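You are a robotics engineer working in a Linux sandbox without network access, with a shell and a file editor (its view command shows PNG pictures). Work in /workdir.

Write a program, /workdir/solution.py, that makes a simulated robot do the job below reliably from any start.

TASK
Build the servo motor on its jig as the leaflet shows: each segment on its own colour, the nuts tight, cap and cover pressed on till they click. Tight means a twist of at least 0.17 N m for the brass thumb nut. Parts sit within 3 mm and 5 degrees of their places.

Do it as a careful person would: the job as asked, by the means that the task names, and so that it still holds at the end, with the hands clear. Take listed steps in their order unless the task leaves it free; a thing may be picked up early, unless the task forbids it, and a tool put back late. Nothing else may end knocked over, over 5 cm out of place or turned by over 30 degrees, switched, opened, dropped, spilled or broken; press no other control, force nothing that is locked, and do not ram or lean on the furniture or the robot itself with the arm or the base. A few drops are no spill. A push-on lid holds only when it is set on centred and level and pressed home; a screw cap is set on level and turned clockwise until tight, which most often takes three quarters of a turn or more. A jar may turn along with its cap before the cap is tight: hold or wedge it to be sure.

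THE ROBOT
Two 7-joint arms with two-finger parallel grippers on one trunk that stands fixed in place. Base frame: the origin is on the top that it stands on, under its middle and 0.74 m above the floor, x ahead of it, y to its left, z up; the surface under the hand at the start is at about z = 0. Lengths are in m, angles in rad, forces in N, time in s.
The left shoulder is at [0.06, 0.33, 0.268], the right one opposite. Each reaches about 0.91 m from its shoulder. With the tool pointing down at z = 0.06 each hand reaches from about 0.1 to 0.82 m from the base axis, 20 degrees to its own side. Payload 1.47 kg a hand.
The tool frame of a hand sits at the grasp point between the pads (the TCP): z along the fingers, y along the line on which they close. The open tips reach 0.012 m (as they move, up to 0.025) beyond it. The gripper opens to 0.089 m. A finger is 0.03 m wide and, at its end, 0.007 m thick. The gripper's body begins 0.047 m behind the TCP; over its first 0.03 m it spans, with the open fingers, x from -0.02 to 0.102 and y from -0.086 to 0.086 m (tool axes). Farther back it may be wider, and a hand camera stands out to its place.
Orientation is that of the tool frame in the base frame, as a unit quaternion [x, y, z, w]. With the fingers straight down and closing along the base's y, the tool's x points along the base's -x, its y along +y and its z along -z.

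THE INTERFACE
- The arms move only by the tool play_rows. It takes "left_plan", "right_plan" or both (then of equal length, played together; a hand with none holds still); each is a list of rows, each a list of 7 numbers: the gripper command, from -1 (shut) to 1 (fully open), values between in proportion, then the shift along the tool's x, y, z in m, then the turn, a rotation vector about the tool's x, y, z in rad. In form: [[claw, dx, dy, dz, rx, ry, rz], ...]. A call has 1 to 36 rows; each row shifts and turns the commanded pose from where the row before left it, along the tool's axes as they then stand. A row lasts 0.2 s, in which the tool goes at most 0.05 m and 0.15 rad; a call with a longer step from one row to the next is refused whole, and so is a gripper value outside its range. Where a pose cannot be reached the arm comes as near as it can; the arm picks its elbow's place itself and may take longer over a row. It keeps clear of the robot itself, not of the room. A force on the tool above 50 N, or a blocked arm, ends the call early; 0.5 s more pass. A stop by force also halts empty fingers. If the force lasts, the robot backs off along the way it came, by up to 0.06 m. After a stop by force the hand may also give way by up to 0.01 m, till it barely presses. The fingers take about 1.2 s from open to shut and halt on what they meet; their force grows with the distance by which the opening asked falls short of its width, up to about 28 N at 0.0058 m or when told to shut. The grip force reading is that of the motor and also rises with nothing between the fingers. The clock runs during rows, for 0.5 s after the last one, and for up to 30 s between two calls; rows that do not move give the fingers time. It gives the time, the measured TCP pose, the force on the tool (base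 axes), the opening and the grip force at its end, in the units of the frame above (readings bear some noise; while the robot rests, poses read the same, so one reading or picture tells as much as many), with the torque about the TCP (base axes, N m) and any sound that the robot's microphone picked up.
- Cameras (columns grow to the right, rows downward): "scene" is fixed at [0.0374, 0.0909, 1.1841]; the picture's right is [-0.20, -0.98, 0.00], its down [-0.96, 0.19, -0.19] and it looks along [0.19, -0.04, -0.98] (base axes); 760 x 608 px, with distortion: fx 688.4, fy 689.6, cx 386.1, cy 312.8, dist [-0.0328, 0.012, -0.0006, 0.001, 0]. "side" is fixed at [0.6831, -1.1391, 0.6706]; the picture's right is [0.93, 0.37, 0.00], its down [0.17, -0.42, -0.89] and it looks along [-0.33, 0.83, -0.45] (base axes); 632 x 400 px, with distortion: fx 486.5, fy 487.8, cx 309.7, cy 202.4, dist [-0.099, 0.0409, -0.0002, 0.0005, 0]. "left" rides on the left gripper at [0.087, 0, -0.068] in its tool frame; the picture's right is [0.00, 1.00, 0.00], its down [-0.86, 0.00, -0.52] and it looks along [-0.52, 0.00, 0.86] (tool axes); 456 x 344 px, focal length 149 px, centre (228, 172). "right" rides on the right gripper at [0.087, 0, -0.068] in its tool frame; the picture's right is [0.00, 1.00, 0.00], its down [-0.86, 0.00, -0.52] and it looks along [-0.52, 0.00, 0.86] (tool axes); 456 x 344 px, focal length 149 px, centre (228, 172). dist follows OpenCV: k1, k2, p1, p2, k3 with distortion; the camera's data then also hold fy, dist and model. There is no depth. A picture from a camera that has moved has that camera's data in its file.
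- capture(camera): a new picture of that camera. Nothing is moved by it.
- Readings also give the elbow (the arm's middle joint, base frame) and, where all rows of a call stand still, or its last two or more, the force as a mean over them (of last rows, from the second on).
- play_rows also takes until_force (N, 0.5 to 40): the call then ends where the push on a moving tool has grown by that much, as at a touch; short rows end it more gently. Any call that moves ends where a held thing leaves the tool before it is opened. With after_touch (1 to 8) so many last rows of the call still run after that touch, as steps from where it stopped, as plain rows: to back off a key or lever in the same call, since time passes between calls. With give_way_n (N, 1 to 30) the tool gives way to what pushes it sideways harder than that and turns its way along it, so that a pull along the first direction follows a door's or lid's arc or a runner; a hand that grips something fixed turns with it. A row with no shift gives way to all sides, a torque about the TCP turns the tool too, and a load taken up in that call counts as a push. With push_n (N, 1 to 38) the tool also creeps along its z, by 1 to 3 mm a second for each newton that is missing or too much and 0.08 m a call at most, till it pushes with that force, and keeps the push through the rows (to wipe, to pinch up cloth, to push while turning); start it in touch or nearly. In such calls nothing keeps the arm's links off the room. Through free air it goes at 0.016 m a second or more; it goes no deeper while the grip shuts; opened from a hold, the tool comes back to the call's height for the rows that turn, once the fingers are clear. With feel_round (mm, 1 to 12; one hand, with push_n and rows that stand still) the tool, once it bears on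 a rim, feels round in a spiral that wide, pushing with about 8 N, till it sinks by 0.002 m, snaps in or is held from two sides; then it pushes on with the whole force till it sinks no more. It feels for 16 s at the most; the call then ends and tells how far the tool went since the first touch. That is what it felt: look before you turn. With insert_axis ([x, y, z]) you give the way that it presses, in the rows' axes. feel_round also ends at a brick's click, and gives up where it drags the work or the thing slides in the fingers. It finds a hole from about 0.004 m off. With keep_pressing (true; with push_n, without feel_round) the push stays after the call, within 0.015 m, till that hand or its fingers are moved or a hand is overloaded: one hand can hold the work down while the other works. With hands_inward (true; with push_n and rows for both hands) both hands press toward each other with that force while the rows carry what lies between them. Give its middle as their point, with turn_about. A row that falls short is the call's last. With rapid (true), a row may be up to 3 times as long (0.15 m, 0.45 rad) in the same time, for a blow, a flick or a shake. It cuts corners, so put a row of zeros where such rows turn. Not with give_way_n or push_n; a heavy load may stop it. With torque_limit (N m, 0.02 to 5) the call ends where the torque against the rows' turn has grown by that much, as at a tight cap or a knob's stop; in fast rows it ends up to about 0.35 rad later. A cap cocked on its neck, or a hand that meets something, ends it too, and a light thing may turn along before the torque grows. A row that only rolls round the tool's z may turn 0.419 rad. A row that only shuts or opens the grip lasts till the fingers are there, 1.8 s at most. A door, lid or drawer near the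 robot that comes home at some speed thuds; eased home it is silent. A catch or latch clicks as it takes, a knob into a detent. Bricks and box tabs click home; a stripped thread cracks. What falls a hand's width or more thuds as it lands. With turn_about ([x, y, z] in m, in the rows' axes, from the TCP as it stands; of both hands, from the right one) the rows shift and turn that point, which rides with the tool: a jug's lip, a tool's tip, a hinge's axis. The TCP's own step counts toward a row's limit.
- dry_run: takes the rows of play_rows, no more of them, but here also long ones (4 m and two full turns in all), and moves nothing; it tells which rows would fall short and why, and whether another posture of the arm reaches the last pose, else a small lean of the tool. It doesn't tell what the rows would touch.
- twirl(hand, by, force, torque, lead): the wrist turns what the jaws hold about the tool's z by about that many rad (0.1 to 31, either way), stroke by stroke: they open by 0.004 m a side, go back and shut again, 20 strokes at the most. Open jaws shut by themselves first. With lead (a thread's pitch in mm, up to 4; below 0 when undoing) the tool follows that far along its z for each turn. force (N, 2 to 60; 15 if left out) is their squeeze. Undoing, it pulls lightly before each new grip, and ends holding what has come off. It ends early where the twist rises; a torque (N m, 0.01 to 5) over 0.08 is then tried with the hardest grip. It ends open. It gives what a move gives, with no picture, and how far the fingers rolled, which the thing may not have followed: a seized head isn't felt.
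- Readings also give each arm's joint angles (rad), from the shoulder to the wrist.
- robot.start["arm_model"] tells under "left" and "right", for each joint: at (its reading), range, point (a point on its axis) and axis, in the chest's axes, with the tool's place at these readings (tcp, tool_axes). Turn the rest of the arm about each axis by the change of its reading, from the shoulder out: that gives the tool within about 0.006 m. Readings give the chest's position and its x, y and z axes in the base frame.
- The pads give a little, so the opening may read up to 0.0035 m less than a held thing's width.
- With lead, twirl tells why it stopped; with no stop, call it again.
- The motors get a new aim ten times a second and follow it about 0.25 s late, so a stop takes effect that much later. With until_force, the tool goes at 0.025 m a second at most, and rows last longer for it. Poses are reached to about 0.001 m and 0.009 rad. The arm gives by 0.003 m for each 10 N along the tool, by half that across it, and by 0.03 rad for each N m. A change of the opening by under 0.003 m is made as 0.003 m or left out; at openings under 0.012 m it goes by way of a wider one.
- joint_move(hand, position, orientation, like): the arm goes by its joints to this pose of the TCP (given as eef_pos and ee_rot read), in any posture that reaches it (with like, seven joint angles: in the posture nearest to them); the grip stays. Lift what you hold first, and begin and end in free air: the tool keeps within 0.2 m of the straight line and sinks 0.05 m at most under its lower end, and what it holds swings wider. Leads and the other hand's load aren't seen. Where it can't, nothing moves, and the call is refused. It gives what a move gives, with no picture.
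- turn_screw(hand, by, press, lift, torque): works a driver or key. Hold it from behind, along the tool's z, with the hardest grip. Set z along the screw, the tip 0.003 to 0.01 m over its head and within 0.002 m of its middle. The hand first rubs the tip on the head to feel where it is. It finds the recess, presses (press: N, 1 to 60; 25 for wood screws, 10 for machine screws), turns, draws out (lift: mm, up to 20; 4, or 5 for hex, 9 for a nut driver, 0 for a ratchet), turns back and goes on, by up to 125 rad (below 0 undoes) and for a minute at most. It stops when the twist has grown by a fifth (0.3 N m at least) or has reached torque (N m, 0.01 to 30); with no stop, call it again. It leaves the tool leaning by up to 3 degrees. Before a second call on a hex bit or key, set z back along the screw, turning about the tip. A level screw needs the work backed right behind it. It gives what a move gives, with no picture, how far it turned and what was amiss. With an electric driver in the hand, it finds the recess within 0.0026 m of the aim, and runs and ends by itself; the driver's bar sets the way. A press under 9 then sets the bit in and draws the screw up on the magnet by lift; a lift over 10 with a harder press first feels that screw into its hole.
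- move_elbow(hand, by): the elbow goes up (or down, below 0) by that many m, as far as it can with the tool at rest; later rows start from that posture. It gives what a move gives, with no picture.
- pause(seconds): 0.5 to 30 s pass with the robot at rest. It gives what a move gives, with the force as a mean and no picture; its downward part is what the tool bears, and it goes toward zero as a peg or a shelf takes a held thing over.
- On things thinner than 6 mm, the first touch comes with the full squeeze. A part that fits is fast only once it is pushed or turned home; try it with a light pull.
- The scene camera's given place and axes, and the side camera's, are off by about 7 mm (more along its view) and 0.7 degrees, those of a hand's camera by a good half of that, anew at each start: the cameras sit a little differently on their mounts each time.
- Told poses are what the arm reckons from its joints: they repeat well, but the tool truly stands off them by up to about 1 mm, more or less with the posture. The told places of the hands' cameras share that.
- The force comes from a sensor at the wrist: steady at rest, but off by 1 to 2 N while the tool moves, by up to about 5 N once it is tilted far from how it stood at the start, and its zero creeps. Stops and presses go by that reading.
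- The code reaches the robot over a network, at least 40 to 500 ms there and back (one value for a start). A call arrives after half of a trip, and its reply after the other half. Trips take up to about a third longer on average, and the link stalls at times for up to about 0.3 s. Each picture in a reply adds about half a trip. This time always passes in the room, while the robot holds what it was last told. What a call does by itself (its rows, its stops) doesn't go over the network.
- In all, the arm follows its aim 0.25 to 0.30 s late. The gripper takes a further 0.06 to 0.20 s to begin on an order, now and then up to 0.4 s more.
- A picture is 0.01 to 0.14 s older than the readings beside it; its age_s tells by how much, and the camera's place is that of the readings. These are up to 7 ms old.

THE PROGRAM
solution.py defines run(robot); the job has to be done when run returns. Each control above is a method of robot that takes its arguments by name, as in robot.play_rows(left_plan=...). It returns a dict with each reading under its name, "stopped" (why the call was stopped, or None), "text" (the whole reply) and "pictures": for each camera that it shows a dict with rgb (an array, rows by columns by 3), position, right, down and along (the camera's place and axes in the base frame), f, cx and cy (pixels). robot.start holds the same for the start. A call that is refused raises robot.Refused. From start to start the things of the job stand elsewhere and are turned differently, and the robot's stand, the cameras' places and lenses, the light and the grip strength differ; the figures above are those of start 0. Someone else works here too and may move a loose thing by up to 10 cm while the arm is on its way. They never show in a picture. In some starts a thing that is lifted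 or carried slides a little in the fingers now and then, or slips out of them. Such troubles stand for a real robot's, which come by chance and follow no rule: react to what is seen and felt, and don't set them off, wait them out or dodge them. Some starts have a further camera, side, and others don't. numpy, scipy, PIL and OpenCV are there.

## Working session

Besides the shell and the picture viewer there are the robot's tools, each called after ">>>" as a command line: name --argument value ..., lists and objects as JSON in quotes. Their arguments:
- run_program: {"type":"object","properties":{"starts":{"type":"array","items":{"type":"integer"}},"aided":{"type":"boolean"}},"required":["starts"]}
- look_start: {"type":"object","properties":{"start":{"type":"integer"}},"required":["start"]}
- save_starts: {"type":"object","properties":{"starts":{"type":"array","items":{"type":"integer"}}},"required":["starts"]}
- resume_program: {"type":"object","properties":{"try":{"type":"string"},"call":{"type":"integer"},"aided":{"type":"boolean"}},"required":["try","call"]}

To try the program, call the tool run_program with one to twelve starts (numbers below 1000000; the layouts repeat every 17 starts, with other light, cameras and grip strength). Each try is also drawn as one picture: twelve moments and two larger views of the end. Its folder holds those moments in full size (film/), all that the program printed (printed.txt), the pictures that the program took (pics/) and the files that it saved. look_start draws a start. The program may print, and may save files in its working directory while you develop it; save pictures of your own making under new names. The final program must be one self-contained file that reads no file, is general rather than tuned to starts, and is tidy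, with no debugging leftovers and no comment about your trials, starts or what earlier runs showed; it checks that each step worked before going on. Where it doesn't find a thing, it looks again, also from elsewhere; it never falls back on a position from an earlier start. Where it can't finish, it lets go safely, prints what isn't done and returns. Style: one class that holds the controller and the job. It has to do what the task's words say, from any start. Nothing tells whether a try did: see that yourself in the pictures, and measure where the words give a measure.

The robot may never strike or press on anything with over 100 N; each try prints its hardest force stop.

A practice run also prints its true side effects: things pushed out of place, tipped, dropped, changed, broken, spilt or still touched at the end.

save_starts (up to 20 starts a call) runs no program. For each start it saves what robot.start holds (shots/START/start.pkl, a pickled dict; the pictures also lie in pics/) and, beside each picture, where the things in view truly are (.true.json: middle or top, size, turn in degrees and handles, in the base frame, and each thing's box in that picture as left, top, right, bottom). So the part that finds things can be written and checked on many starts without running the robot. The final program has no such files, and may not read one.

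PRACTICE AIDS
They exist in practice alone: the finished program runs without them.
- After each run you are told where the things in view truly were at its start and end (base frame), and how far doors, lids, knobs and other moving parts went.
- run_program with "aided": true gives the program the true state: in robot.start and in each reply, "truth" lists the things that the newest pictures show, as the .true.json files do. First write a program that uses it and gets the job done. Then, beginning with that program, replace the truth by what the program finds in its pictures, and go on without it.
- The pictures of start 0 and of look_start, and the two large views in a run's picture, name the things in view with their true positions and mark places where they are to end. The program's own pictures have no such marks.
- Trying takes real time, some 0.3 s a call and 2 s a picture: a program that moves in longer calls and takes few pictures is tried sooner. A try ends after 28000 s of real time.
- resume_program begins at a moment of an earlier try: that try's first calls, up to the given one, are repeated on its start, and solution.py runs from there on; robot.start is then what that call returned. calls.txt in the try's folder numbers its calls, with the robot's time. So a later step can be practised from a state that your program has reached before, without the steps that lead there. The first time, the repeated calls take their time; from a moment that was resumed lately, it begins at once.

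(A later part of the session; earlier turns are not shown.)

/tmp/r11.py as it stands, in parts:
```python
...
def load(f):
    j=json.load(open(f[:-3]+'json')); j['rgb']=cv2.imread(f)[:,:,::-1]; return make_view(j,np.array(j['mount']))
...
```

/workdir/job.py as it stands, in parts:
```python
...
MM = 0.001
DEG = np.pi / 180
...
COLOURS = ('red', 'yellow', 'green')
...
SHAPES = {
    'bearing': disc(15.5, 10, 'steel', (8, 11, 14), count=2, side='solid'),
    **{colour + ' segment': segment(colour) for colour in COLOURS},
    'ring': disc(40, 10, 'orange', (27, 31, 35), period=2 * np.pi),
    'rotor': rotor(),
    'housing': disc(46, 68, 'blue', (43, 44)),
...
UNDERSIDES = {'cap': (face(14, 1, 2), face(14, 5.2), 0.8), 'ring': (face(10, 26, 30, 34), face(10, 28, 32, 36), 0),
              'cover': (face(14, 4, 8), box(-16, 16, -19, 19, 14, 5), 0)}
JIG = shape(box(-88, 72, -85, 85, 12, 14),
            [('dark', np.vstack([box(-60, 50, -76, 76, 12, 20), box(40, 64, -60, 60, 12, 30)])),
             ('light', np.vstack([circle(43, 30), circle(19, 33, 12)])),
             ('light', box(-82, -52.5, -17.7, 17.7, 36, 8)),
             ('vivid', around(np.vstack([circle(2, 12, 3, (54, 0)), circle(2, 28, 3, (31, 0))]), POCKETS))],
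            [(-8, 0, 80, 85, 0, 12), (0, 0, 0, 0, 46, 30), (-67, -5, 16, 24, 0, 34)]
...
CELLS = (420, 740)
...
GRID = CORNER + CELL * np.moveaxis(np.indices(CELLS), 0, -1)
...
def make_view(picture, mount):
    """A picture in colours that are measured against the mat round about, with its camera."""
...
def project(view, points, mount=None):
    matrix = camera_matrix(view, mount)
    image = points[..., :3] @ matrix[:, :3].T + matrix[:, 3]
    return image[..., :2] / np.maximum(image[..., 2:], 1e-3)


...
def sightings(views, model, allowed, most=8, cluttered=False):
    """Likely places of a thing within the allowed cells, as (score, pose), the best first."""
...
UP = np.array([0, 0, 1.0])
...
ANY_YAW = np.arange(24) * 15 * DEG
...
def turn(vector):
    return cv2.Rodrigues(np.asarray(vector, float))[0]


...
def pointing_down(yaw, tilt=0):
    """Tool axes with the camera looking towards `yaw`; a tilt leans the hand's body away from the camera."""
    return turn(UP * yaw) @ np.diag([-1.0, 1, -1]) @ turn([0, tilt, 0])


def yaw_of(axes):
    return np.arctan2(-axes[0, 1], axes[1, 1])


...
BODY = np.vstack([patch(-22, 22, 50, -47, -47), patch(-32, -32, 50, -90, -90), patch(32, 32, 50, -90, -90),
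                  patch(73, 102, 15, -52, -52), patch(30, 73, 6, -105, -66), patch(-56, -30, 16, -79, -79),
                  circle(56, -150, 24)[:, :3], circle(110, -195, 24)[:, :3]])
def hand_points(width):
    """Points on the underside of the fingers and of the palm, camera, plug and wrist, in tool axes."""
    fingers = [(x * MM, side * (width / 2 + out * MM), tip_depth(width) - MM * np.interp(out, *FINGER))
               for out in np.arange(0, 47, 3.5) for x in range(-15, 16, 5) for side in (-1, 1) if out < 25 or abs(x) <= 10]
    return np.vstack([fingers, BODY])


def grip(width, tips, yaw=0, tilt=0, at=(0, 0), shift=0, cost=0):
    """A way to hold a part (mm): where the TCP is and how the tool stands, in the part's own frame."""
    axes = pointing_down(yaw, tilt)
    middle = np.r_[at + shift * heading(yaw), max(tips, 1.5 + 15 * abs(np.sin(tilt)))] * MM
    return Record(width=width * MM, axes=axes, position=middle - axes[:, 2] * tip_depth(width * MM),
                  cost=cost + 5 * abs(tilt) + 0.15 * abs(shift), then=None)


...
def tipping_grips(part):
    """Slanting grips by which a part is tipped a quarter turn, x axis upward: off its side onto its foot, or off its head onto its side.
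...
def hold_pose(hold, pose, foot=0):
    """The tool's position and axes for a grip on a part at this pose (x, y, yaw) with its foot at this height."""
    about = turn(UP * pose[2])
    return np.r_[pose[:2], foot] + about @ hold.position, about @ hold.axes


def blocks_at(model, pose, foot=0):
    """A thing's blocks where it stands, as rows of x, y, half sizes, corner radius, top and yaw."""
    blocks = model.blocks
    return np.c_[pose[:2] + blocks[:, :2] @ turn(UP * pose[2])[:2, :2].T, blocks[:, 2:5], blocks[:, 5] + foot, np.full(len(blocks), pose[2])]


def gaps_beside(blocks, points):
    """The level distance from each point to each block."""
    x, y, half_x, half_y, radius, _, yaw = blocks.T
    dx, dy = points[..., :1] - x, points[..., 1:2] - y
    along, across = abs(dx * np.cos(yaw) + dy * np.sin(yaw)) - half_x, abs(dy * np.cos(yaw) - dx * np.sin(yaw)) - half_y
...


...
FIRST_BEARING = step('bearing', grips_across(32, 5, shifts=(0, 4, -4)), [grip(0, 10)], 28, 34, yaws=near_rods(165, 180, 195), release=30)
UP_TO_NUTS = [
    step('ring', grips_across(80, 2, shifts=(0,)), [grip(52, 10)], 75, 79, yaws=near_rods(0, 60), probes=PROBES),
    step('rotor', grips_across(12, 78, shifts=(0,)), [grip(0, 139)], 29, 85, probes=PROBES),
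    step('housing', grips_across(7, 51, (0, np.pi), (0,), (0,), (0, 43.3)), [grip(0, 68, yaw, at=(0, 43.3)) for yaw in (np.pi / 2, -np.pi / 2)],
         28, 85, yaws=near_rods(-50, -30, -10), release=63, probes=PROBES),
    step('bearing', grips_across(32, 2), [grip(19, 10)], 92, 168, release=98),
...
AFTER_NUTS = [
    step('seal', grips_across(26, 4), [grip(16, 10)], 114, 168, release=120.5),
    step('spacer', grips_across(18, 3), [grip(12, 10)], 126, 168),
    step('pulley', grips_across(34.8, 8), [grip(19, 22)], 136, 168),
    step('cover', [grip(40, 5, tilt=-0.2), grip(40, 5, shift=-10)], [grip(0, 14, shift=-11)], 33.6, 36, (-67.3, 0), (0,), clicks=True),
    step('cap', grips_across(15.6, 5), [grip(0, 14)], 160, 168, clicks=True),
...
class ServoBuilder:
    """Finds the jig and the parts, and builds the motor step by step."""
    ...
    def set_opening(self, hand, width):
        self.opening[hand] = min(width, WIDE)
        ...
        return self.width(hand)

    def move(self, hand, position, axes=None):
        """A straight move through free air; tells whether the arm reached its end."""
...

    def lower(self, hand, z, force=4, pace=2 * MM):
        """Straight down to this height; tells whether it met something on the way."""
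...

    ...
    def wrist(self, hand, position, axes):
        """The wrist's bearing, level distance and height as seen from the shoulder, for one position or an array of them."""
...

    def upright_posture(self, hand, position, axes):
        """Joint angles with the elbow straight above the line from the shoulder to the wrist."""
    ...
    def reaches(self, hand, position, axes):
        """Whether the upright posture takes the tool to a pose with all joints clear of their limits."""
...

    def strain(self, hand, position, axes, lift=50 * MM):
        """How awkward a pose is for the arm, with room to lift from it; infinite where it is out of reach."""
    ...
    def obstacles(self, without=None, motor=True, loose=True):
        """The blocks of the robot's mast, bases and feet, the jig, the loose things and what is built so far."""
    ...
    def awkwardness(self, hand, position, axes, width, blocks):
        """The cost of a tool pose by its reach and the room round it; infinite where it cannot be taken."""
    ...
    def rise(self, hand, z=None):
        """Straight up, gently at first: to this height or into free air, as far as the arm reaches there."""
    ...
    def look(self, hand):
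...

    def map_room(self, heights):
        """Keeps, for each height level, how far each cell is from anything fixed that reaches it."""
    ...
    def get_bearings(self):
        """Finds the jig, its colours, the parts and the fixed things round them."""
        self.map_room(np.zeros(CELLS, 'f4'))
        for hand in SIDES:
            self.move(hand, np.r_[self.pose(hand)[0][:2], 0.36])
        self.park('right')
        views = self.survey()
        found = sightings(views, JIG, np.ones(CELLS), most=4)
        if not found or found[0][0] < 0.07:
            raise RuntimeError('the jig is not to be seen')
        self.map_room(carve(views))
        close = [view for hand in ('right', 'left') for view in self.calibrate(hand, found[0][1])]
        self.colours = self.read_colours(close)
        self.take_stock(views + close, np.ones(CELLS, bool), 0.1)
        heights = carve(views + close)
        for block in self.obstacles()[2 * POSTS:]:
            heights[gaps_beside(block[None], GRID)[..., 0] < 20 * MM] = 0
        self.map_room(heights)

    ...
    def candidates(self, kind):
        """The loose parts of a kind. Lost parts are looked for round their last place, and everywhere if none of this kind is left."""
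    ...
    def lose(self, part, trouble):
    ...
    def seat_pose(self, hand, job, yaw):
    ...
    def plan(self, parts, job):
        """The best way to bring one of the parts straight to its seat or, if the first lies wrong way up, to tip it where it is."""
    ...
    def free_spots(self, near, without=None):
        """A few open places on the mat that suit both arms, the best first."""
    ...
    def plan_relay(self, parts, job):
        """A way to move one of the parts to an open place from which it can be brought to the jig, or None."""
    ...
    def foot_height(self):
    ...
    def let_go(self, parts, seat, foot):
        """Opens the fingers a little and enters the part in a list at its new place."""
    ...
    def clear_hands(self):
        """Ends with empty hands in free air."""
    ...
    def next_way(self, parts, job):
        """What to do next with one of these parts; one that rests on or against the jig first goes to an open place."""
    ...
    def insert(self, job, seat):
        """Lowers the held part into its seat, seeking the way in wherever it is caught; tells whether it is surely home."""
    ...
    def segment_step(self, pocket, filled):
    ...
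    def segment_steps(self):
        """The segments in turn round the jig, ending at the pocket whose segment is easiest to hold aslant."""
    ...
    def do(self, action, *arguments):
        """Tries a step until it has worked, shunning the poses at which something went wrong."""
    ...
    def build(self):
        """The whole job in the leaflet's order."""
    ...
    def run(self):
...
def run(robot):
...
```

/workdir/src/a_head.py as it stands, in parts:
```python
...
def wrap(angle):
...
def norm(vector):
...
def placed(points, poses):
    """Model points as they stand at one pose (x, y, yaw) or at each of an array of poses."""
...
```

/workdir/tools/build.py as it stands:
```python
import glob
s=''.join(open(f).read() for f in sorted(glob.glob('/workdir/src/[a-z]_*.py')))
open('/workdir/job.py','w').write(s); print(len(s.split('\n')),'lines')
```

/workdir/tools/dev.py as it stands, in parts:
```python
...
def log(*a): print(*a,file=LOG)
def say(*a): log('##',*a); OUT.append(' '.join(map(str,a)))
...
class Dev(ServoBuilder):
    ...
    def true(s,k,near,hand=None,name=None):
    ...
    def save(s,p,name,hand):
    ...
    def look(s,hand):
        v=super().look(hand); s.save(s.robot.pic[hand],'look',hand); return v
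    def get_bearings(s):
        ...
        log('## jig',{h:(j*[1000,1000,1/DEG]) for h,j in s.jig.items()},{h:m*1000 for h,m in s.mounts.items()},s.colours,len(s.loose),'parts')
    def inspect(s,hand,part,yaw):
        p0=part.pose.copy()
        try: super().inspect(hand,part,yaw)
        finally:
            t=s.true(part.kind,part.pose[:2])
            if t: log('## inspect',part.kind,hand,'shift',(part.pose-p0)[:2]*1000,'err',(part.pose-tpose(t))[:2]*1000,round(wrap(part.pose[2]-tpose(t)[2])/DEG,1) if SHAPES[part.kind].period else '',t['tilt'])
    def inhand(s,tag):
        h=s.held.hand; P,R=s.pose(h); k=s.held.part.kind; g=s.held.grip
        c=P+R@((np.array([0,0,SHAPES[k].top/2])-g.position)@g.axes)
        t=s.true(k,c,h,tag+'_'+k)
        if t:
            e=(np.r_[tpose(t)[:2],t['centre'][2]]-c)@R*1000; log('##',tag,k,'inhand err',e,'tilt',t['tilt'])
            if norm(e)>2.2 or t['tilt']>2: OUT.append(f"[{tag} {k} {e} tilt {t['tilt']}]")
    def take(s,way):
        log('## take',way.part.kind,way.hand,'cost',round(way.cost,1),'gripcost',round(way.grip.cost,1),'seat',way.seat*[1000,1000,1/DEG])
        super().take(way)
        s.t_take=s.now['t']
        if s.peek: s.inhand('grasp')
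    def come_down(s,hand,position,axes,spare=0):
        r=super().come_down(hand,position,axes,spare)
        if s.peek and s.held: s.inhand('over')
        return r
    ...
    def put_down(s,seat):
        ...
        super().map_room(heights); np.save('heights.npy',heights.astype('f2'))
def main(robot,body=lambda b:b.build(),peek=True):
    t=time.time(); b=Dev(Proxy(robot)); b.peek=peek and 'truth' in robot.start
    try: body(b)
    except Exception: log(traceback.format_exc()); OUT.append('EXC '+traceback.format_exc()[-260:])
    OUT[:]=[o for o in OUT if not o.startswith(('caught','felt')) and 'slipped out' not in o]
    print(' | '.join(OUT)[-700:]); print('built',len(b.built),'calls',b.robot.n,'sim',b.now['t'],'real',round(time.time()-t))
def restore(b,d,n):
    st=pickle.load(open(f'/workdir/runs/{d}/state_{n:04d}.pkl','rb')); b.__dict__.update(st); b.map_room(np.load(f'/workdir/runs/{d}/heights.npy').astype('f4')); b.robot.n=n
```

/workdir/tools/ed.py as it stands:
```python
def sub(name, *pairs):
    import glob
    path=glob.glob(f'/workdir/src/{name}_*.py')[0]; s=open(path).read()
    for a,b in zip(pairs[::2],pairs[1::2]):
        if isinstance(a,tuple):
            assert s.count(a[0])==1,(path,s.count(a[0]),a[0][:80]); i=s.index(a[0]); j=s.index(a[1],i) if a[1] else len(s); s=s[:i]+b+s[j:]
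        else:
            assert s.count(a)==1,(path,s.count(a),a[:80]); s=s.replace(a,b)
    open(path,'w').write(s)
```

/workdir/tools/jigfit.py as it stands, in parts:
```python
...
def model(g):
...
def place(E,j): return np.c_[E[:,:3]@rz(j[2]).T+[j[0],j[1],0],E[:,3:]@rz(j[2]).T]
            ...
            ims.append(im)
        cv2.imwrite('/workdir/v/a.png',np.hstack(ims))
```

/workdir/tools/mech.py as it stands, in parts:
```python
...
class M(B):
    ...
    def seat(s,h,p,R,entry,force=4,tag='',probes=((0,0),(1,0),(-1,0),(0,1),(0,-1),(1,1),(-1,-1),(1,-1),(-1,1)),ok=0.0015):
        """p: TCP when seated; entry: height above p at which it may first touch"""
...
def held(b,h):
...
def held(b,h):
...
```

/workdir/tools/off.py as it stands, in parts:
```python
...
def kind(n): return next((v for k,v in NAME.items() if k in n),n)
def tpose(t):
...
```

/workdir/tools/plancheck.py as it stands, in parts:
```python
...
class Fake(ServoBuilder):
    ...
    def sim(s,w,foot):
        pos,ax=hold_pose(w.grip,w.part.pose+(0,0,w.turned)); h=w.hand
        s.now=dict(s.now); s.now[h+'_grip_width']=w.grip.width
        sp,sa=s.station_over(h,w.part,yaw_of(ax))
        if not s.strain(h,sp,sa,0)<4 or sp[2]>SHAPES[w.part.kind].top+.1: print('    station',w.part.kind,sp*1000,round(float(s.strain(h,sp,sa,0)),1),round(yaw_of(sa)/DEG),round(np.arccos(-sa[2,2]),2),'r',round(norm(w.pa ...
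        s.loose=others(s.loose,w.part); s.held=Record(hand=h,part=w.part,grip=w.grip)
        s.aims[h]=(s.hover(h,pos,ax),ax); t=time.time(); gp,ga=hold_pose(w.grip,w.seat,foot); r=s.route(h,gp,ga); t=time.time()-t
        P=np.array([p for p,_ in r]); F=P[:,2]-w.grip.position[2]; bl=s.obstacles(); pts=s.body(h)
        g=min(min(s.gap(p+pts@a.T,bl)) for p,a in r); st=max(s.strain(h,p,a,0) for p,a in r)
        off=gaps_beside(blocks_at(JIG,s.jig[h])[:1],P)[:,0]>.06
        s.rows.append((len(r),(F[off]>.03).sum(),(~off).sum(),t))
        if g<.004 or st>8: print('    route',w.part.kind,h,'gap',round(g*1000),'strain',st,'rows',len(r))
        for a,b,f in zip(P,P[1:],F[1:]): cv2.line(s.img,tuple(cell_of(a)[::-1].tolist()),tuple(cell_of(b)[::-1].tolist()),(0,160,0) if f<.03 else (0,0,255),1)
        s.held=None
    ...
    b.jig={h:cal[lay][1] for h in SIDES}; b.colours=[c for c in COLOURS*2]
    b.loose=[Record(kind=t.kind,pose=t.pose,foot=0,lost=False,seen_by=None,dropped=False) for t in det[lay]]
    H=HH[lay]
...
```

```bash
cd /workdir; cat > /tmp/e2.py <<'E'
import sys; sys.path.insert(0,'/workdir/tools')
from ed import sub
sub('c',"(0,), (0,)), 92, 117,\n","(0,), (0,)), 92, 168,\n","33.6, 36, (-67.3, 0)","33.6, 40, (-67.3, 0)")
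sub('f',("            if not touched and self.foot_height()","            foot = self.foot_height()"),"            touched = touched or self.lower(hand, position[2] - beyond, *((4, 1.8 * MM) if job.probes is None else (2.5, 1.2 * MM)))\n",
"self.segment_steps() + UP","self.do(self.segment_steps) + UP",
("    def next_way(","    # ------------------------------------------------------------ fitting"),'''    def best_way(self, parts, job):
        """What to do next with one of these parts; one that rests on or against the jig first goes to an open place."""
        first, plate = parts[0], blocks_at(JIG, self.jig['left'])[:1]
        leaning = first.fallen and gaps_beside(plate, placed(first.model.outline, first.pose)).min() < MM
        way = None if first.foot or leaning else self.plan(parts, job)
        if not way or way.cost > 7:
            way = min(filter(None, (way, self.plan_relay(parts, job))), key=lambda way: way.cost, default=None)
        if not way:
            self.lose(first, f'no hand can take the {job.kind}')
        return way

    def checked_way(self, job):
        """The best way for this step, planned anew after a close look at the part; fallen parts come first."""
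        parts = self.candidates(job.kind)
        way = self.best_way([part for part in parts if part.fallen][:1] or parts, job)
        for _ in range(3):
            if way.part.seen_by != way.hand:
                self.inspect(way.hand, way.part, yaw_of(hold_pose(way.grip, way.part.pose + (0, 0, way.turned))[1]))
                way = self.best_way([way.part], job)
        return way

    def fetch(self, job):
        """Ends holding a part for this step, after standing it up or moving it to an open place if need be; gives its seat."""
        for _ in range(9):
            way = self.checked_way(job)
            self.take(way)
            if norm(way.seat[:2] - self.seat_pose(way.hand, job, 0)[:2]) < MM:
                return way.seat
            if way.grip.then:
                self.tip(way)
            self.put_down(way.seat)
            self.rise(way.hand)
        raise RuntimeError(f'no hand can bring the {job.kind} to the jig')

''')
E
python3 /tmp/e2.py; python3 tools/build.py
python3 - <<'E'
s=open('/workdir/tools/dev.py').read()
a=s.index("    def inspect(s"); b=s.index("    def inhand(")
s=s[:a]+'''    def inspect(s,hand,part,yaw):
        p0=part.pose.copy()
        try: super().inspect(hand,part,yaw)
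        finally:
            t=s.true(part.kind,part.pose[:2]); ly=part.model is not SHAPES[part.kind]
            if part.fallen or ly: log('## fallen',part.kind,'call',s.lastlook,'lying' if ly else 'inverted' if part.inverted else 'upright',part.pose*[1000,1000,1/DEG],'foot',round(part.foot*1000),'LOST'*part.lost,'true',t and (np.array(t['centre'])*1000,t['tilt'],t['yaw']))
            elif t: log('## inspect',part.kind,hand,'shift',(part.pose-p0)[:2]*1000,'err',(part.pose-tpose(t))[:2]*1000,round(wrap(part.pose[2]-tpose(t)[2])/DEG,1) if SHAPES[part.kind].period else '',t['tilt'])
    def take_stock(s,views,region,least):
        lost={p.kind for p in s.loose if p.lost}; t=time.time(); super().take_stock(views,region,least)
        if lost: log('## stock',len(views),[(p.kind,'L'*(p.model is not SHAPES[p.kind]),(p.pose[:2]*1000).round().tolist(),round(p.foot*1000),round(p.score,2),'LOST'*p.lost) for p in s.loose if p.kind in lost],round(time.time()-t))
    def tip(s,way):
        log('## tip',way.part.kind,way.hand,round(way.cost,1),s.now[way.hand+'_joint angles']); super().tip(way); log('   joints',s.now[way.hand+'_joint angles'])
'''+s[b:]
s=s.replace("s.save(s.robot.pic[hand],'look',hand); return v","s.save(s.robot.pic[hand],'look',hand); s.lastlook=s.robot.n; return v")
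s=s.replace("        if t:\n            e=(np.r_","        if t and s.held.part.model is SHAPES[k] and abs(g.axes[2,2])>.85:\n            e=(np.r_")
s=s.replace("body=lambda b:b.build()","body=lambda b:b.run()")
s=s.replace("        s.t_take=s.now['t']\n        if s.peek: s.inhand('grasp')","        s.t_take=s.now['t']\n        if s.peek and not way.part.fallen: s.inhand('grasp')").replace("if s.peek and s.held: s.inhand('over')","if s.peek and s.held and position[2]-s.held.grip.position[2]>.03: s.inhand('over')")
s+='''
def job_for(b,kind):
    if kind.endswith('segment'): return b.segment_step(b.colours.index(kind.split()[0]),[])
    return next(j for j in [FIRST_BEARING]+UP_TO_NUTS+AFTER_NUTS if j.kind==kind)
def cycle(b,j,tips=9):
    """the program's own loop, stopped when the part is ready for the jig or after so many tips"""
    for _ in range(9):
        way=b.checked_way(j)
        if norm(way.seat[:2]-b.seat_pose(way.hand,j,0)[:2])<MM: return way
        b.take(way)
        if way.grip.then: b.tip(way); tips-=1
        b.put_down(way.seat); b.rise(way.hand)
        if not tips: return way
'''
open('/workdir/tools/dev.py','w').write(s)
s=open('/workdir/tools/plancheck.py').read()
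s=s.replace("Record(kind=t.kind,pose=t.pose,foot=0,lost=False,seen_by=None,dropped=False)","Record(kind=t.kind,model=SHAPES[t.kind],pose=t.pose,foot=0,lost=False,seen_by=None,fallen=False,inverted=False,job=None)").replace("Record(hand=h,part=w.part,grip=w.grip)","Record(hand=h,part=w.part,grip=w.grip,sag=0)")
open('/workdir/tools/plancheck.py','w').write(s)
E
cat > /tmp/t1.py <<'E'
import sys; sys.path.insert(0,'/workdir/tools')
from off import *
import pickle
b=ServoBuilder(Record(start=pickle.load(open('/workdir/shots/1/start.pkl','rb')),Refused=KeyError))
print(b.arms['left'].limits.T)
for k in ('red segment','rotor','housing','cap','spacer','ring','cover','nut'):
    for m in (SHAPES[k].lying,SHAPES[k]):
        if m is SHAPES[k] and k not in UNDERSIDES: continue
        for h in tipping_grips(Record(kind=k,model=m)):
            lo=lambda g:((g.position+hand_points(g.width)@g.axes.T)[:,2][:-len(BODY)].min()*1000).round(1)
            lb=lambda g:((g.position+BODY@g.axes.T)[:,2].min()*1000).round(1)
            print(k,m is SHAPES[k],h.position*1000,lo(h),lb(h),'->',h.then.position*1000,lo(h.then),lb(h.then))
h='left'; hs=tipping_grips(Record(kind='red segment',model=SHAPES['red segment'].lying))
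for r in (.3,.42,.55):
  for yaw in (0,45,90,135,180):
    for g in hs:
        pose=np.r_[b.arms[h].shoulder[:2]+(r,0),yaw*DEG]; o=[]
        for st in (g,g.then):
            p,a=hold_pose(st,pose); o+=[round(float(b.strain(h,p,a)),1),b.reaches(h,p,a),b.upright_posture(h,p,a)[2:]]
        if o[0]+o[3]<9: print(r,yaw,*o)
E
python3 /tmp/t1.py; python3 tools/plancheck.py 0 4
```

```text
1499 lines
[[-3.1 -2.  -3.1 -0.1 -3.1 -1.7 -3.1]
 [ 3.1  2.1  3.1  3.2  3.1  3.1  3.1]]
red segment False [ 9.6  0.  27.5] 1.5 26.9 -> [-18.5   0.   35.1] 6.9 19.1
red segment False [ 3.7 -0.  29.7] 1.5 13.8 -> [-20.7  -0.   29.2] 3.2 28.6
rotor False [16.9  0.  30.5] 3.7 40.1 -> [-9.5  0.  45.9] 18.2 18.2
housing False [ 40.3 -43.3  50.2] 23.7 49.7 -> [ -4.2 -43.3  74.3] 45.4 58.4
housing False [40.3 43.3 50.2] 23.7 49.7 -> [-4.2 43.3 74.3] 45.4 58.4
cap False [13.5  0.  28.1] 1.5 27.6 -> [-20.3   0.   30.6] 1.5 14.7
cap False [ 7.3 -0.  30.6] 1.5 14.7 -> [-22.8  -0.   28.1] 1.5 27.6
cap True [13.5  0.  28.1] 1.5 27.6 -> [-21.1   0.   30.6] 1.5 14.7
spacer False [13.5  0.  28.1] 1.5 27.6 -> [-19.1   0.   30.6] 1.5 14.7
spacer False [ 7.3 -0.  30.6] 1.5 14.7 -> [-21.6  -0.   28.1] 1.5 27.6
ring False [ 5.6  0.  42.8] 21.7 42.3 -> [-2.8  0.  22.7] 1.5 6.8
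ring False [ 1.8 -0.  46.6] 25.4 30.7 -> [-6.6 -0.  22.6] 1.5 22.1
ring True [ 5.6  0.  22.6] 1.5 22.1 -> [-17.6   0.   45.6] 24.4 29.7
cover False [12.6  0.  27.5] 1.5 26.9 -> [-10.5   0.   29.7] 1.5 13.8
cover False [ 6.7 -0.  30.6] 2.4 14.6 -> [-13.6  -0.   27.5] 1.5 26.9
cover True [12.6  0.  27.5] 1.5 26.9 -> [-20.5   0.   29.7] 1.5 13.8
nut False [13.4  0.  28.1] 1.5 27.5 -> [-16.1   0.   30.5] 1.5 14.6
nut False [ 7.3 -0.  30.5] 1.5 14.6 -> [-18.5  -0.   28.1] 1.5 27.5
0.3 45 1.2 True [ 0.3  2.1  0.3  1.4 -2.8] 0.9 True [ 1.   3.  -1.5  0.3 -0.7]
0.3 45 0.1 True [0.2 2.4 0.3 1.  0.3] 0.4 True [-0.9  3.   0.8  0.1  1.4]
0.3 90 0.2 True [ 0.7  2.5  0.6  1.  -2.6] 0.1 True [-0.3  2.7 -0.8  0.8 -0.5]
0.3 90 0.1 True [0.3 2.7 0.8 0.8 0.5] 0.2 True [-0.7  2.5 -0.6  1.   2.7]
0.3 135 0.4 True [ 0.9  3.  -0.9  0.  -1.3] 0.1 True [-0.2  2.4 -0.3  1.1 -0.3]
0.3 135 0.7 True [-0.6  2.9  1.6  0.4  0.6] 1.2 True [-0.2  2.1 -0.3  1.4  2.8]
0.42 0 0.0 True [ 0.   1.8 -0.   1.4 -0. ] 0.8 True [-0.   2.9 -0.  -1.4 -0. ]
0.42 45 1.0 True [ 0.2  1.6  0.3  1.6 -2.7] 0.2 True [-0.5  2.6 -1.5  0.4 -0.8]
0.42 45 0.1 True [0.2 1.9 0.3 1.2 0.5] 0.1 True [-1.1  2.8  0.1 -0.1  1.6]
0.42 90 0.2 True [ 0.6  2.2  0.6  1.  -2.5] 0.1 True [-0.4  2.3 -0.6  0.8 -0.8]
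0.42 90 0.1 True [0.4 2.3 0.6 0.8 0.8] 0.2 True [-0.6  2.1 -0.6  1.   2.5]
0.42 135 0.1 True [ 1.1  2.7 -0.1 -0.1 -1.6] 0.1 True [-0.2  1.9 -0.3  1.2 -0.5]
0.42 135 0.2 True [0.8 2.5 1.5 0.3 0.8] 1.0 True [-0.2  1.5 -0.3  1.6  2.7]
0.42 180 0.3 True [-0.   2.8 -0.  -1.4 -0. ] 0.0 True [ 0.   1.7 -0.   1.4 -0. ]
0.55 0 1.7 True [ 0.   0.8  0.   1.8 -0. ] 0.0 True [-0.   2.5 -0.  -1.  -0. ]
0.55 45 0.4 True [0.2 1.2 0.2 1.5 0.6] 0.1 True [-1.2  2.3 -0.4 -0.   1.8]
0.55 90 0.2 True [ 0.5  1.6  0.5  1.1 -2.3] 0.1 True [-0.4  1.8 -0.5  0.9 -1. ]
0.55 90 0.1 True [0.4 1.8 0.5 0.9 1. ] 0.2 True [-0.5  1.6 -0.5  1.1  2.3]
0.55 135 0.1 True [ 1.1  2.3  0.3 -0.1 -1.8] 0.7 True [-0.2  1.1 -0.2  1.5 -0.6]
0.55 180 0.0 True [-0.   2.5 -0.  -1.  -0. ] 2.6 True [-0.   0.5  0.   1.9 -0. ]
layout 0
    relay green segment 4.6
    touch red segment left 14.5
    touch yellow segment left 14.7
    relay green segment 15.5
    touch green segment left 14.6
    touch red segment left 14.5
    touch yellow segment left 14.7
  rows,high,jig,t [29.   0.5 14.5  0.6] 19
layout 4
    touch red segment right 14.5
    touch yellow segment right 14.6
    touch green segment right 14.7
    touch red segment left 14.9
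    touch yellow segment right 14.5
  rows,high,jig,t [30.8  0.4 17.9  0.6] 17
```

```bash
cd /workdir; python3 - <<'E'
import sys; sys.path.insert(0,'/workdir/tools')
from ed import sub
sub('f',"            ways.append((cost, poses, Record(","            cost += 2 * np.cos(seat[2] - self.wrist(hand, poses[0][0], pointing_down(0))[0]) ** 2\n            ways.append((cost, poses, Record(")
E
python3 tools/build.py; cat > solution.py <<'E'
import sys,os; sys.path.insert(0,'/workdir/tools')
from dev import *
import dev, job
START=int(os.getcwd().split('start')[-1])
KINDS={1:('red segment','bearing','cap','rotor'),3:('green segment','nut','cover','housing'),9:('yellow segment','spacer','ring','pulley'),10:('rotor','seal','cap','housing','cover')}[START]
def overturn(b,j):
    p=next((p for p in b.loose if p.kind==j.kind and p.fallen),None) or b.candidates(j.kind)[0]
    p.fallen=p.inverted=True; p.seen_by=None; old=job.shows_underside; job.shows_underside=lambda v,q:q.model is SHAPES[q.kind]
    try: cycle(b,j,1)
    finally: job.shows_underside=old
    return p
def topple(b,j):
    w=cycle(b,j); b.take(w); h=w.hand; g=b.held.grip; p=w.part
    seats=[np.r_[s,y] for s in b.free_spots(p.pose[:2])[:1] for y in ANY_YAW]; bl=b.obstacles()
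    seat=min(seats,key=lambda s:b.awkwardness(h,*hold_pose(g,s),g.width,bl))
    b.come_down(h,*hold_pose(g,seat,.045)); P,A=b.aims[h]
    b.move(h,P,A@turn([0,.3 if j.kind=='rotor' else 1.05,0])); b.lower(h,P[2]-.04,3,.002); b.let_go(b.loose,seat,0); b.set_opening(h,.05 if j.kind=='rotor' else .02); b.rise(h,.2); return p
def one(b,k):
    j=job_for(b,k); log('## ==== STEP',k,'call',b.robot.n)
    p=topple(b,j) if k in('rotor','housing') else overturn(b,j)
    if k not in UNDERSIDES: p.lost=True
    b.do(cycle,b,j)
    if k in UNDERSIDES:
        log('## should be inverted now'); p=overturn(b,j); p.lost=k=='ring'; b.do(cycle,b,j)
def body(b):
    b.get_bearings()
    for k in KINDS:
        try: one(b,k)
        except Exception: log(traceback.format_exc()); say('FAIL',k,traceback.format_exc()[-150:])
        b.clear_hands()
def run(robot): dev.main(robot,body)
E
```

```text
1500 lines
```

>>> run_program --starts '[1,3,9,10]' --aided true

```text
start 1: the program ran to its end; ended at 57 s after 42 calls; force stops 0; side effects: none; picture: runs/045_start1/film.png
truly, at the start (base frame, m): motor bearing middle [0.415, 0.511, 0.005], turned 90.0 degrees; motor bearing middle [0.149, 0.433, 0.005], turned 52.0 degrees; yellow stator segment middle [0.256, 0.605, 0.026], turned -27.0 degrees; green stator segment middle [0.319, 0.46, 0.026], turned -93.0 degrees; red stator segment middle [0.386, 0.264, 0.026], turned -166.0 degrees; yellow stator segment middle [0.258, 0.251, 0.026], turned 132.0 degrees; green stator segment middle [0.341, 0.56, 0.026], turned 105.0 degrees; red stator segment middle [0.308, 0.315, 0.026], turned -146.0 degrees; orange bus ring middle [0.583, 0.515, 0.005], turned -129.0 degrees; blue stator housing middle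 [0.121, -0.12, 0.034], turned -114.0 degrees; servo rotor middle [0.274, -0.052, 0.07], turned -87.0 degrees; front shield middle [0.571, -0.186, 0.014], turned -148.0 degrees; brown lip seal middle [0.247, -0.371, 0.005], turned 78.0 degrees; black shaft spacer middle [0.241, 0.089, 0.005], turned 29.0 degrees; toothed pulley middle [0.365, -0.288, 0.011], turned -151.0 degrees; brass thumb nut middle [0.433, 0.058, 0.007], turned 83.0 degrees
truly, at the end (base frame, m): motor bearing middle [0.415, 0.511, 0.005], turned 90.0 degrees; motor bearing middle [0.149, 0.433, 0.005], turned 52.0 degrees; yellow stator segment middle [0.256, 0.605, 0.026], turned -27.0 degrees; green stator segment middle [0.319, 0.46, 0.026], turned -93.0 degrees; red stator segment middle [0.386, 0.264, 0.026], turned -166.0 degrees; yellow stator segment middle [0.258, 0.251, 0.026], turned 132.0 degrees; green stator segment middle [0.341, 0.56, 0.026], turned 105.0 degrees; red stator segment middle [0.308, 0.315, 0.026], turned -146.0 degrees; orange bus ring middle [0.583, 0.515, 0.005], turned -129.0 degrees; blue stator housing middle [0.121, -0.12, 0.034], turned -114.0 degrees; servo rotor middle [0.274, -0.052, 0.07], turned -87.0 degrees; front shield middle [0.571, -0.186, 0.014], turned -148.0 degrees; brown lip seal middle [0.247, -0.371, 0.005], turned 78.0 degrees; black shaft spacer middle [0.241, 0.089, 0.005], turned 29.0 degrees; toothed pulley middle [0.365, -0.288, 0.011], turned -151.0 degrees; brass thumb nut middle [0.433, 0.058, 0.007], turned 83.0 degrees
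EXC d).astype('f4')
                                                      ~~~~~~~~^~~~~~~~~~~
TypeError: ufunc 'bitwise_or' not supported for the input types, and the inputs could not be safely coerced to any supported types according to the casting rule ''safe''

built 0 calls 42 sim 57.1 real 47

start 3: the program ran to its end; ended at 57 s after 43 calls; force stops 0; side effects: none; picture: runs/045_start3/film.png
truly, at the start (base frame, m): motor bearing middle [0.431, 0.144, 0.005], turned 0.0 degrees; motor bearing middle [0.163, 0.236, 0.005], turned -167.0 degrees; yellow stator segment middle [0.325, -0.006, 0.026], turned 120.0 degrees; green stator segment middle [0.079, 0.139, 0.026], turned 47.0 degrees; red stator segment middle [0.626, 0.297, 0.026], turned -114.0 degrees; yellow stator segment middle [0.137, -0.096, 0.026], turned -169.0 degrees; green stator segment middle [0.287, 0.052, 0.026], turned -25.0 degrees; red stator segment middle [0.434, -0.004, 0.026], turned -159.0 degrees; orange bus ring middle [0.317, 0.163, 0.005], turned -6.0 degrees; blue stator housing middle [0.448, -0.464, 0.034], turned -68.0 degrees; servo rotor middle [0.3, -0.512, 0.07], turned 10.0 degrees; front shield middle [0.391, -0.624, 0.014], turned -24.0 degrees; brown lip seal middle [0.194, -0.125, 0.005], turned 18.0 degrees; black shaft spacer middle [0.323, -0.249, 0.005], turned 143.0 degrees; toothed pulley middle [0.24, -0.35, 0.011], turned 11.0 degrees; brass thumb nut middle [0.312, -0.294, 0.007], turned -2.0 degrees
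truly, at the end (base frame, m): motor bearing middle [0.431, 0.144, 0.005], turned 0.0 degrees; motor bearing middle [0.163, 0.236, 0.005], turned -167.0 degrees; yellow stator segment middle [0.325, -0.006, 0.026], turned 120.0 degrees; green stator segment middle [0.079, 0.139, 0.026], turned 47.0 degrees; red stator segment middle [0.626, 0.297, 0.026], turned -114.0 degrees; yellow stator segment middle [0.137, -0.096, 0.026], turned -169.0 degrees; green stator segment middle [0.287, 0.052, 0.026], turned -25.0 degrees; red stator segment middle [0.434, -0.004, 0.026], turned -159.0 degrees; orange bus ring middle [0.317, 0.163, 0.005], turned -6.0 degrees; blue stator housing middle [0.448, -0.464, 0.034], turned -68.0 degrees; servo rotor middle [0.3, -0.512, 0.07], turned 10.0 degrees; front shield middle [0.391, -0.624, 0.014], turned -24.0 degrees; brown lip seal middle [0.194, -0.125, 0.005], turned 18.0 degrees; black shaft spacer middle [0.323, -0.249, 0.005], turned 143.0 degrees; toothed pulley middle [0.24, -0.35, 0.011], turned 11.0 degrees; brass thumb nut middle [0.312, -0.294, 0.007], turned -2.0 degrees
EXC d).astype('f4')
                                                      ~~~~~~~~^~~~~~~~~~~
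TypeError: ufunc 'bitwise_or' not supported for the input types, and the inputs could not be safely coerced to any supported types according to the casting rule ''safe''

built 0 calls 43 sim 56.8 real 48

start 9: the program ran to its end; ended at 56 s after 43 calls; force stops 0; side effects: none; picture: runs/045_start9/film.png
truly, at the start (base frame, m): motor bearing middle [0.242, -0.107, 0.005], turned -3.0 degrees; motor bearing middle [0.409, 0.101, 0.005], turned -56.0 degrees; yellow stator segment middle [0.581, 0.128, 0.026], turned -137.0 degrees; green stator segment middle [0.135, 0.037, 0.026], turned 17.0 degrees; red stator segment middle [0.119, 0.1, 0.026], turned 88.0 degrees; yellow stator segment middle [0.239, 0.052, 0.026], turned 109.0 degrees; green stator segment middle [0.392, -0.134, 0.026], turned 150.0 degrees; red stator segment middle [0.344, 0.103, 0.026], turned -65.0 degrees; orange bus ring middle [0.224, 0.234, 0.005], turned 3.0 degrees; blue stator housing middle [0.199, -0.448, 0.034], turned -110.0 degrees; servo rotor middle [0.355, -0.404, 0.07], turned -113.0 degrees; front shield middle [0.479, -0.612, 0.014], turned -171.0 degrees; brown lip seal middle [0.194, -0.272, 0.005], turned 31.0 degrees; black shaft spacer middle [0.42, -0.5, 0.005], turned -119.0 degrees; toothed pulley middle [0.334, -0.531, 0.011], turned -53.0 degrees; brass thumb nut middle [0.342, -0.469, 0.007], turned -132.0 degrees
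truly, at the end (base frame, m): motor bearing middle [0.242, -0.107, 0.005], turned -3.0 degrees; motor bearing middle [0.409, 0.101, 0.005], turned -56.0 degrees; yellow stator segment middle [0.581, 0.128, 0.026], turned -137.0 degrees; green stator segment middle [0.135, 0.037, 0.026], turned 17.0 degrees; red stator segment middle [0.119, 0.1, 0.026], turned 88.0 degrees; yellow stator segment middle [0.239, 0.052, 0.026], turned 109.0 degrees; green stator segment middle [0.392, -0.134, 0.026], turned 150.0 degrees; red stator segment middle [0.344, 0.103, 0.026], turned -65.0 degrees; orange bus ring middle [0.224, 0.234, 0.005], turned 3.0 degrees; blue stator housing middle [0.199, -0.448, 0.034], turned -110.0 degrees; servo rotor middle [0.355, -0.404, 0.07], turned -113.0 degrees; front shield middle [0.479, -0.612, 0.014], turned -171.0 degrees; brown lip seal middle [0.194, -0.272, 0.005], turned 31.0 degrees; black shaft spacer middle [0.42, -0.5, 0.005], turned -119.0 degrees; toothed pulley middle [0.334, -0.531, 0.011], turned -53.0 degrees; brass thumb nut middle [0.342, -0.469, 0.007], turned -132.0 degrees
EXC d).astype('f4')
                                                      ~~~~~~~~^~~~~~~~~~~
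TypeError: ufunc 'bitwise_or' not supported for the input types, and the inputs could not be safely coerced to any supported types according to the casting rule ''safe''

built 0 calls 43 sim 56.1 real 48

start 10: the program ran to its end; ended at 67 s after 45 calls; force stops 0; side effects: none; picture: runs/045_start10/film.png
truly, at the start (base frame, m): motor bearing middle [0.407, 0.021, 0.005], turned -63.0 degrees; motor bearing middle [0.083, -0.063, 0.005], turned -129.0 degrees; yellow stator segment middle [0.306, 0.001, 0.026], turned 96.0 degrees; green stator segment middle [0.191, -0.115, 0.026], turned 174.0 degrees; red stator segment middle [0.2, 0.095, 0.026], turned 165.0 degrees; yellow stator segment middle [0.232, 0.344, 0.026], turned -80.0 degrees; green stator segment middle [0.178, 0.207, 0.026], turned -4.0 degrees; red stator segment middle [0.26, 0.261, 0.026], turned 41.0 degrees; orange bus ring middle [0.294, 0.124, 0.005], turned 145.0 degrees; blue stator housing middle [0.106, -0.542, 0.034], turned -34.0 degrees; servo rotor middle [0.385, -0.13, 0.07], turned -141.0 degrees; front shield middle [0.422, -0.55, 0.014], turned 165.0 degrees; brown lip seal middle [0.139, -0.13, 0.005], turned 32.0 degrees; black shaft spacer middle [0.185, -0.393, 0.005], turned -119.0 degrees; toothed pulley middle [0.386, -0.431, 0.011], turned 89.0 degrees; brass thumb nut middle [0.14, -0.041, 0.007], turned -79.0 degrees
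truly, at the end (base frame, m): motor bearing middle [0.407, 0.021, 0.005], turned -63.0 degrees; motor bearing middle [0.083, -0.063, 0.005], turned -129.0 degrees; yellow stator segment middle [0.306, 0.001, 0.026], turned 96.0 degrees; green stator segment middle [0.191, -0.115, 0.026], turned 174.0 degrees; red stator segment middle [0.2, 0.095, 0.026], turned 165.0 degrees; yellow stator segment middle [0.232, 0.344, 0.026], turned -80.0 degrees; green stator segment middle [0.178, 0.207, 0.026], turned -4.0 degrees; red stator segment middle [0.26, 0.261, 0.026], turned 41.0 degrees; orange bus ring middle [0.294, 0.124, 0.005], turned 145.0 degrees; blue stator housing middle [0.106, -0.542, 0.034], turned -34.0 degrees; servo rotor middle [0.385, -0.13, 0.07], turned -141.0 degrees; front shield middle [0.422, -0.55, 0.014], turned 165.0 degrees; brown lip seal middle [0.139, -0.13, 0.005], turned 32.0 degrees; black shaft spacer middle [0.185, -0.393, 0.005], turned -119.0 degrees; toothed pulley middle [0.386, -0.431, 0.011], turned 89.0 degrees; brass thumb nut middle [0.14, -0.041, 0.007], turned -79.0 degrees
EXC d).astype('f4')
                                                      ~~~~~~~~^~~~~~~~~~~
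TypeError: ufunc 'bitwise_or' not supported for the input types, and the inputs could not be safely coerced to any supported types according to the casting rule ''safe''

built 0 calls 45 sim 66.5 real 54
```

```bash
cd /workdir; sed -i "s/np.ones(CELLS), most=4/np.ones(CELLS, bool), most=4/" src/e_look.py; python3 tools/build.py; cat > tools/rep.py <<'E'
"""offline helpers on a dev run's saved pictures"""
import sys; sys.path[:0]=['/workdir','/workdir/tools']
from job import *
import job,glob,json,pickle,time,re
np.set_printoptions(precision=1,suppress=True,linewidth=200)
def meta(f): return json.load(open(f[:-3]+'json'))
def load(f,mount=None):
    j=meta(f); j['rgb']=cv2.imread(f)[:,:,::-1]; return make_view(j,np.array(j['mount']) if mount is None else mount[j['hand']])
def looks(d): return sorted(glob.glob(f'/workdir/runs/{d}/*look.png'))
def builder(d):
    """state after get_bearings, and the views it used"""
    fs=looks(d); n=int(d.split('start')[1])%17
    b=ServoBuilder(Record(start=pickle.load(open(f'/workdir/shots/{n}/start.pkl','rb')),Refused=KeyError))
    for f in fs:
        j=meta(f)
        if j['jig']: b.jig[j['hand']]=np.array(j['jig']); b.mounts[j['hand']]=np.array(j['mount'])
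    first=next(int(m[1]) for m in map(re.compile(r'## ==== STEP.* call (\d+)').match,open(f'/workdir/runs/{d}/log.txt')) if m)
    b.map_room(np.load(f'/workdir/runs/{d}/heights.npy').astype('f4'))
    return b,[load(f,b.mounts) for f in fs if int(f.split('/')[-1][:4])<=first]
def show(ps): return [(p.kind,'L'*(p.model is not SHAPES[p.kind]),(p.pose[:2]*1000).round().tolist(),round(p.foot*1000),round(p.score,2)) for p in ps]
def crop(f,xyz,r,size=160):
    v=load(f); px=project(v,np.array([xyz]))[0]; h=int(r*v.f/((np.array(xyz)-v.position)@v.axes[2]))+1
    im=cv2.copyMakeBorder(cv2.imread(f),300,300,300,300,0); x,y=(np.clip(px,-100,550)+300).astype(int)
    im=cv2.resize(im[y-h:y+h,x-h:x+h],(size,size),interpolation=cv2.INTER_CUBIC); cv2.putText(im,f.split('/')[-1][:4],(2,12),0,.4,(255,255,0),1); return im
def sheet(ims,cols,out='/workdir/v/a.png'):
    ims=ims+[0*ims[0]]*(-len(ims)%cols); cv2.imwrite(out,np.vstack([np.hstack(ims[i:i+cols]) for i in range(0,len(ims),cols)]))
E
cat > /tmp/t2.py <<'E'
from rep import *
b,V=builder('042_start11'); t=time.time(); print(sightings(V[:16],JIG,np.ones(CELLS,bool),most=4)[0])
b.take_stock(V,np.ones(CELLS,bool),.1); print(len(b.loose),show(b.loose[-4:]),time.time()-t)
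for k in ('red segment','rotor','cap','bearing','nut','spacer','cover'):
    p=[p for p in b.loose if p.kind==k][0]; p.lost=True; t=time.time()
    b.take_stock(V[-5:],np.linalg.norm(GRID-p.pose[:2],axis=2)<.25,.25); print(show([p]),'->',show([q for q in b.loose if q.kind==k]),round(time.time()-t)); p.lost=False
p=[p for p in b.loose if p.kind=='red segment'][0]; p.model=SHAPES[p.kind].lying; p.fallen=True; b.colours=COLOURS*2; b.active='left'
w=b.best_way([p],b.segment_step(0,[])); print(w.cost,w.hand,w.seat,bool(w.grip.then))
p=[p for p in b.loose if p.kind=='cap'][0]; p.model=SHAPES['cap']; p.foot=0; p.inverted=p.fallen=True
w=b.best_way([p],AFTER_NUTS[-1]); print(w.cost,w.hand,w.seat,bool(w.grip.then))
E
PYTHONPATH=tools python3 /tmp/t2.py
```

```text
1500 linesTraceback (most recent call last):
  File "/tmp/t2.py", line 1, in <module>
    from rep import *
  File "/workdir/tools/rep.py", line 3, in <module>
    from job import *
  File "/workdir/job.py", line 5, in <module>
    import cv2
ModuleNotFoundError: No module named 'cv2'
```

```bash
cd /workdir; echo "PYTHONPATH was: $PYTHONPATH"; cp /tmp/t2.py tools/t2.py; python3 tools/t2.py
```

```text
(0.3035227060317993, array([ 0.3, -0. ,  0. ]))
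21 [('nut', '', [160.0, 16.0], 0, 0.48), ('ring', '', [241.0, 350.0], 0, 0.47), ('stand', '', [398.0, -203.0], 0, 0.38), ('rotor', '', [388.0, -152.0], 0, 0.2)] 6.220451354980469
[('red segment', '', [355.0, 258.0], 0, 0.73)] -> [('red segment', '', [354.0, 254.0], 0, 0.54), ('red segment', '', [591.0, 236.0], 0, 0.41)] 1
[('rotor', '', [388.0, -152.0], 0, 0.2)] -> [('rotor', '', [388.0, -152.0], 0, 0.2)] 2
[('cap', '', [319.0, 315.0], 0, 0.72)] -> [('cap', '', [319.0, 315.0], 0, 0.72)] 1
[('bearing', '', [576.0, 392.0], 0, 0.81)] -> [('bearing', '', [282.0, 159.0], 0, 0.82), ('bearing', '', [577.0, 393.0], 0, 0.87)] 1
[('nut', '', [172.0, -331.0], 0, 0.66)] -> [('nut', '', [160.0, 16.0], 0, 0.48), ('nut', '', [173.0, -330.0], 0, 0.85), ('nut', '', [216.0, -184.0], 0, 0.83)] 1
[('spacer', '', [330.0, -307.0], 0, 0.96)] -> [('spacer', '', [330.0, -307.0], 0, 0.96)] 1
[('cover', '', [89.0, 240.0], 0, 0.59)] -> [('cover', 'L', [-27.0, 59.0], 0, 0.28)] 1
0.32635603093643767 left [0.4 0.3 4.5] True
0.44454756872358464 left [0.3 0.3 1.8] True
```

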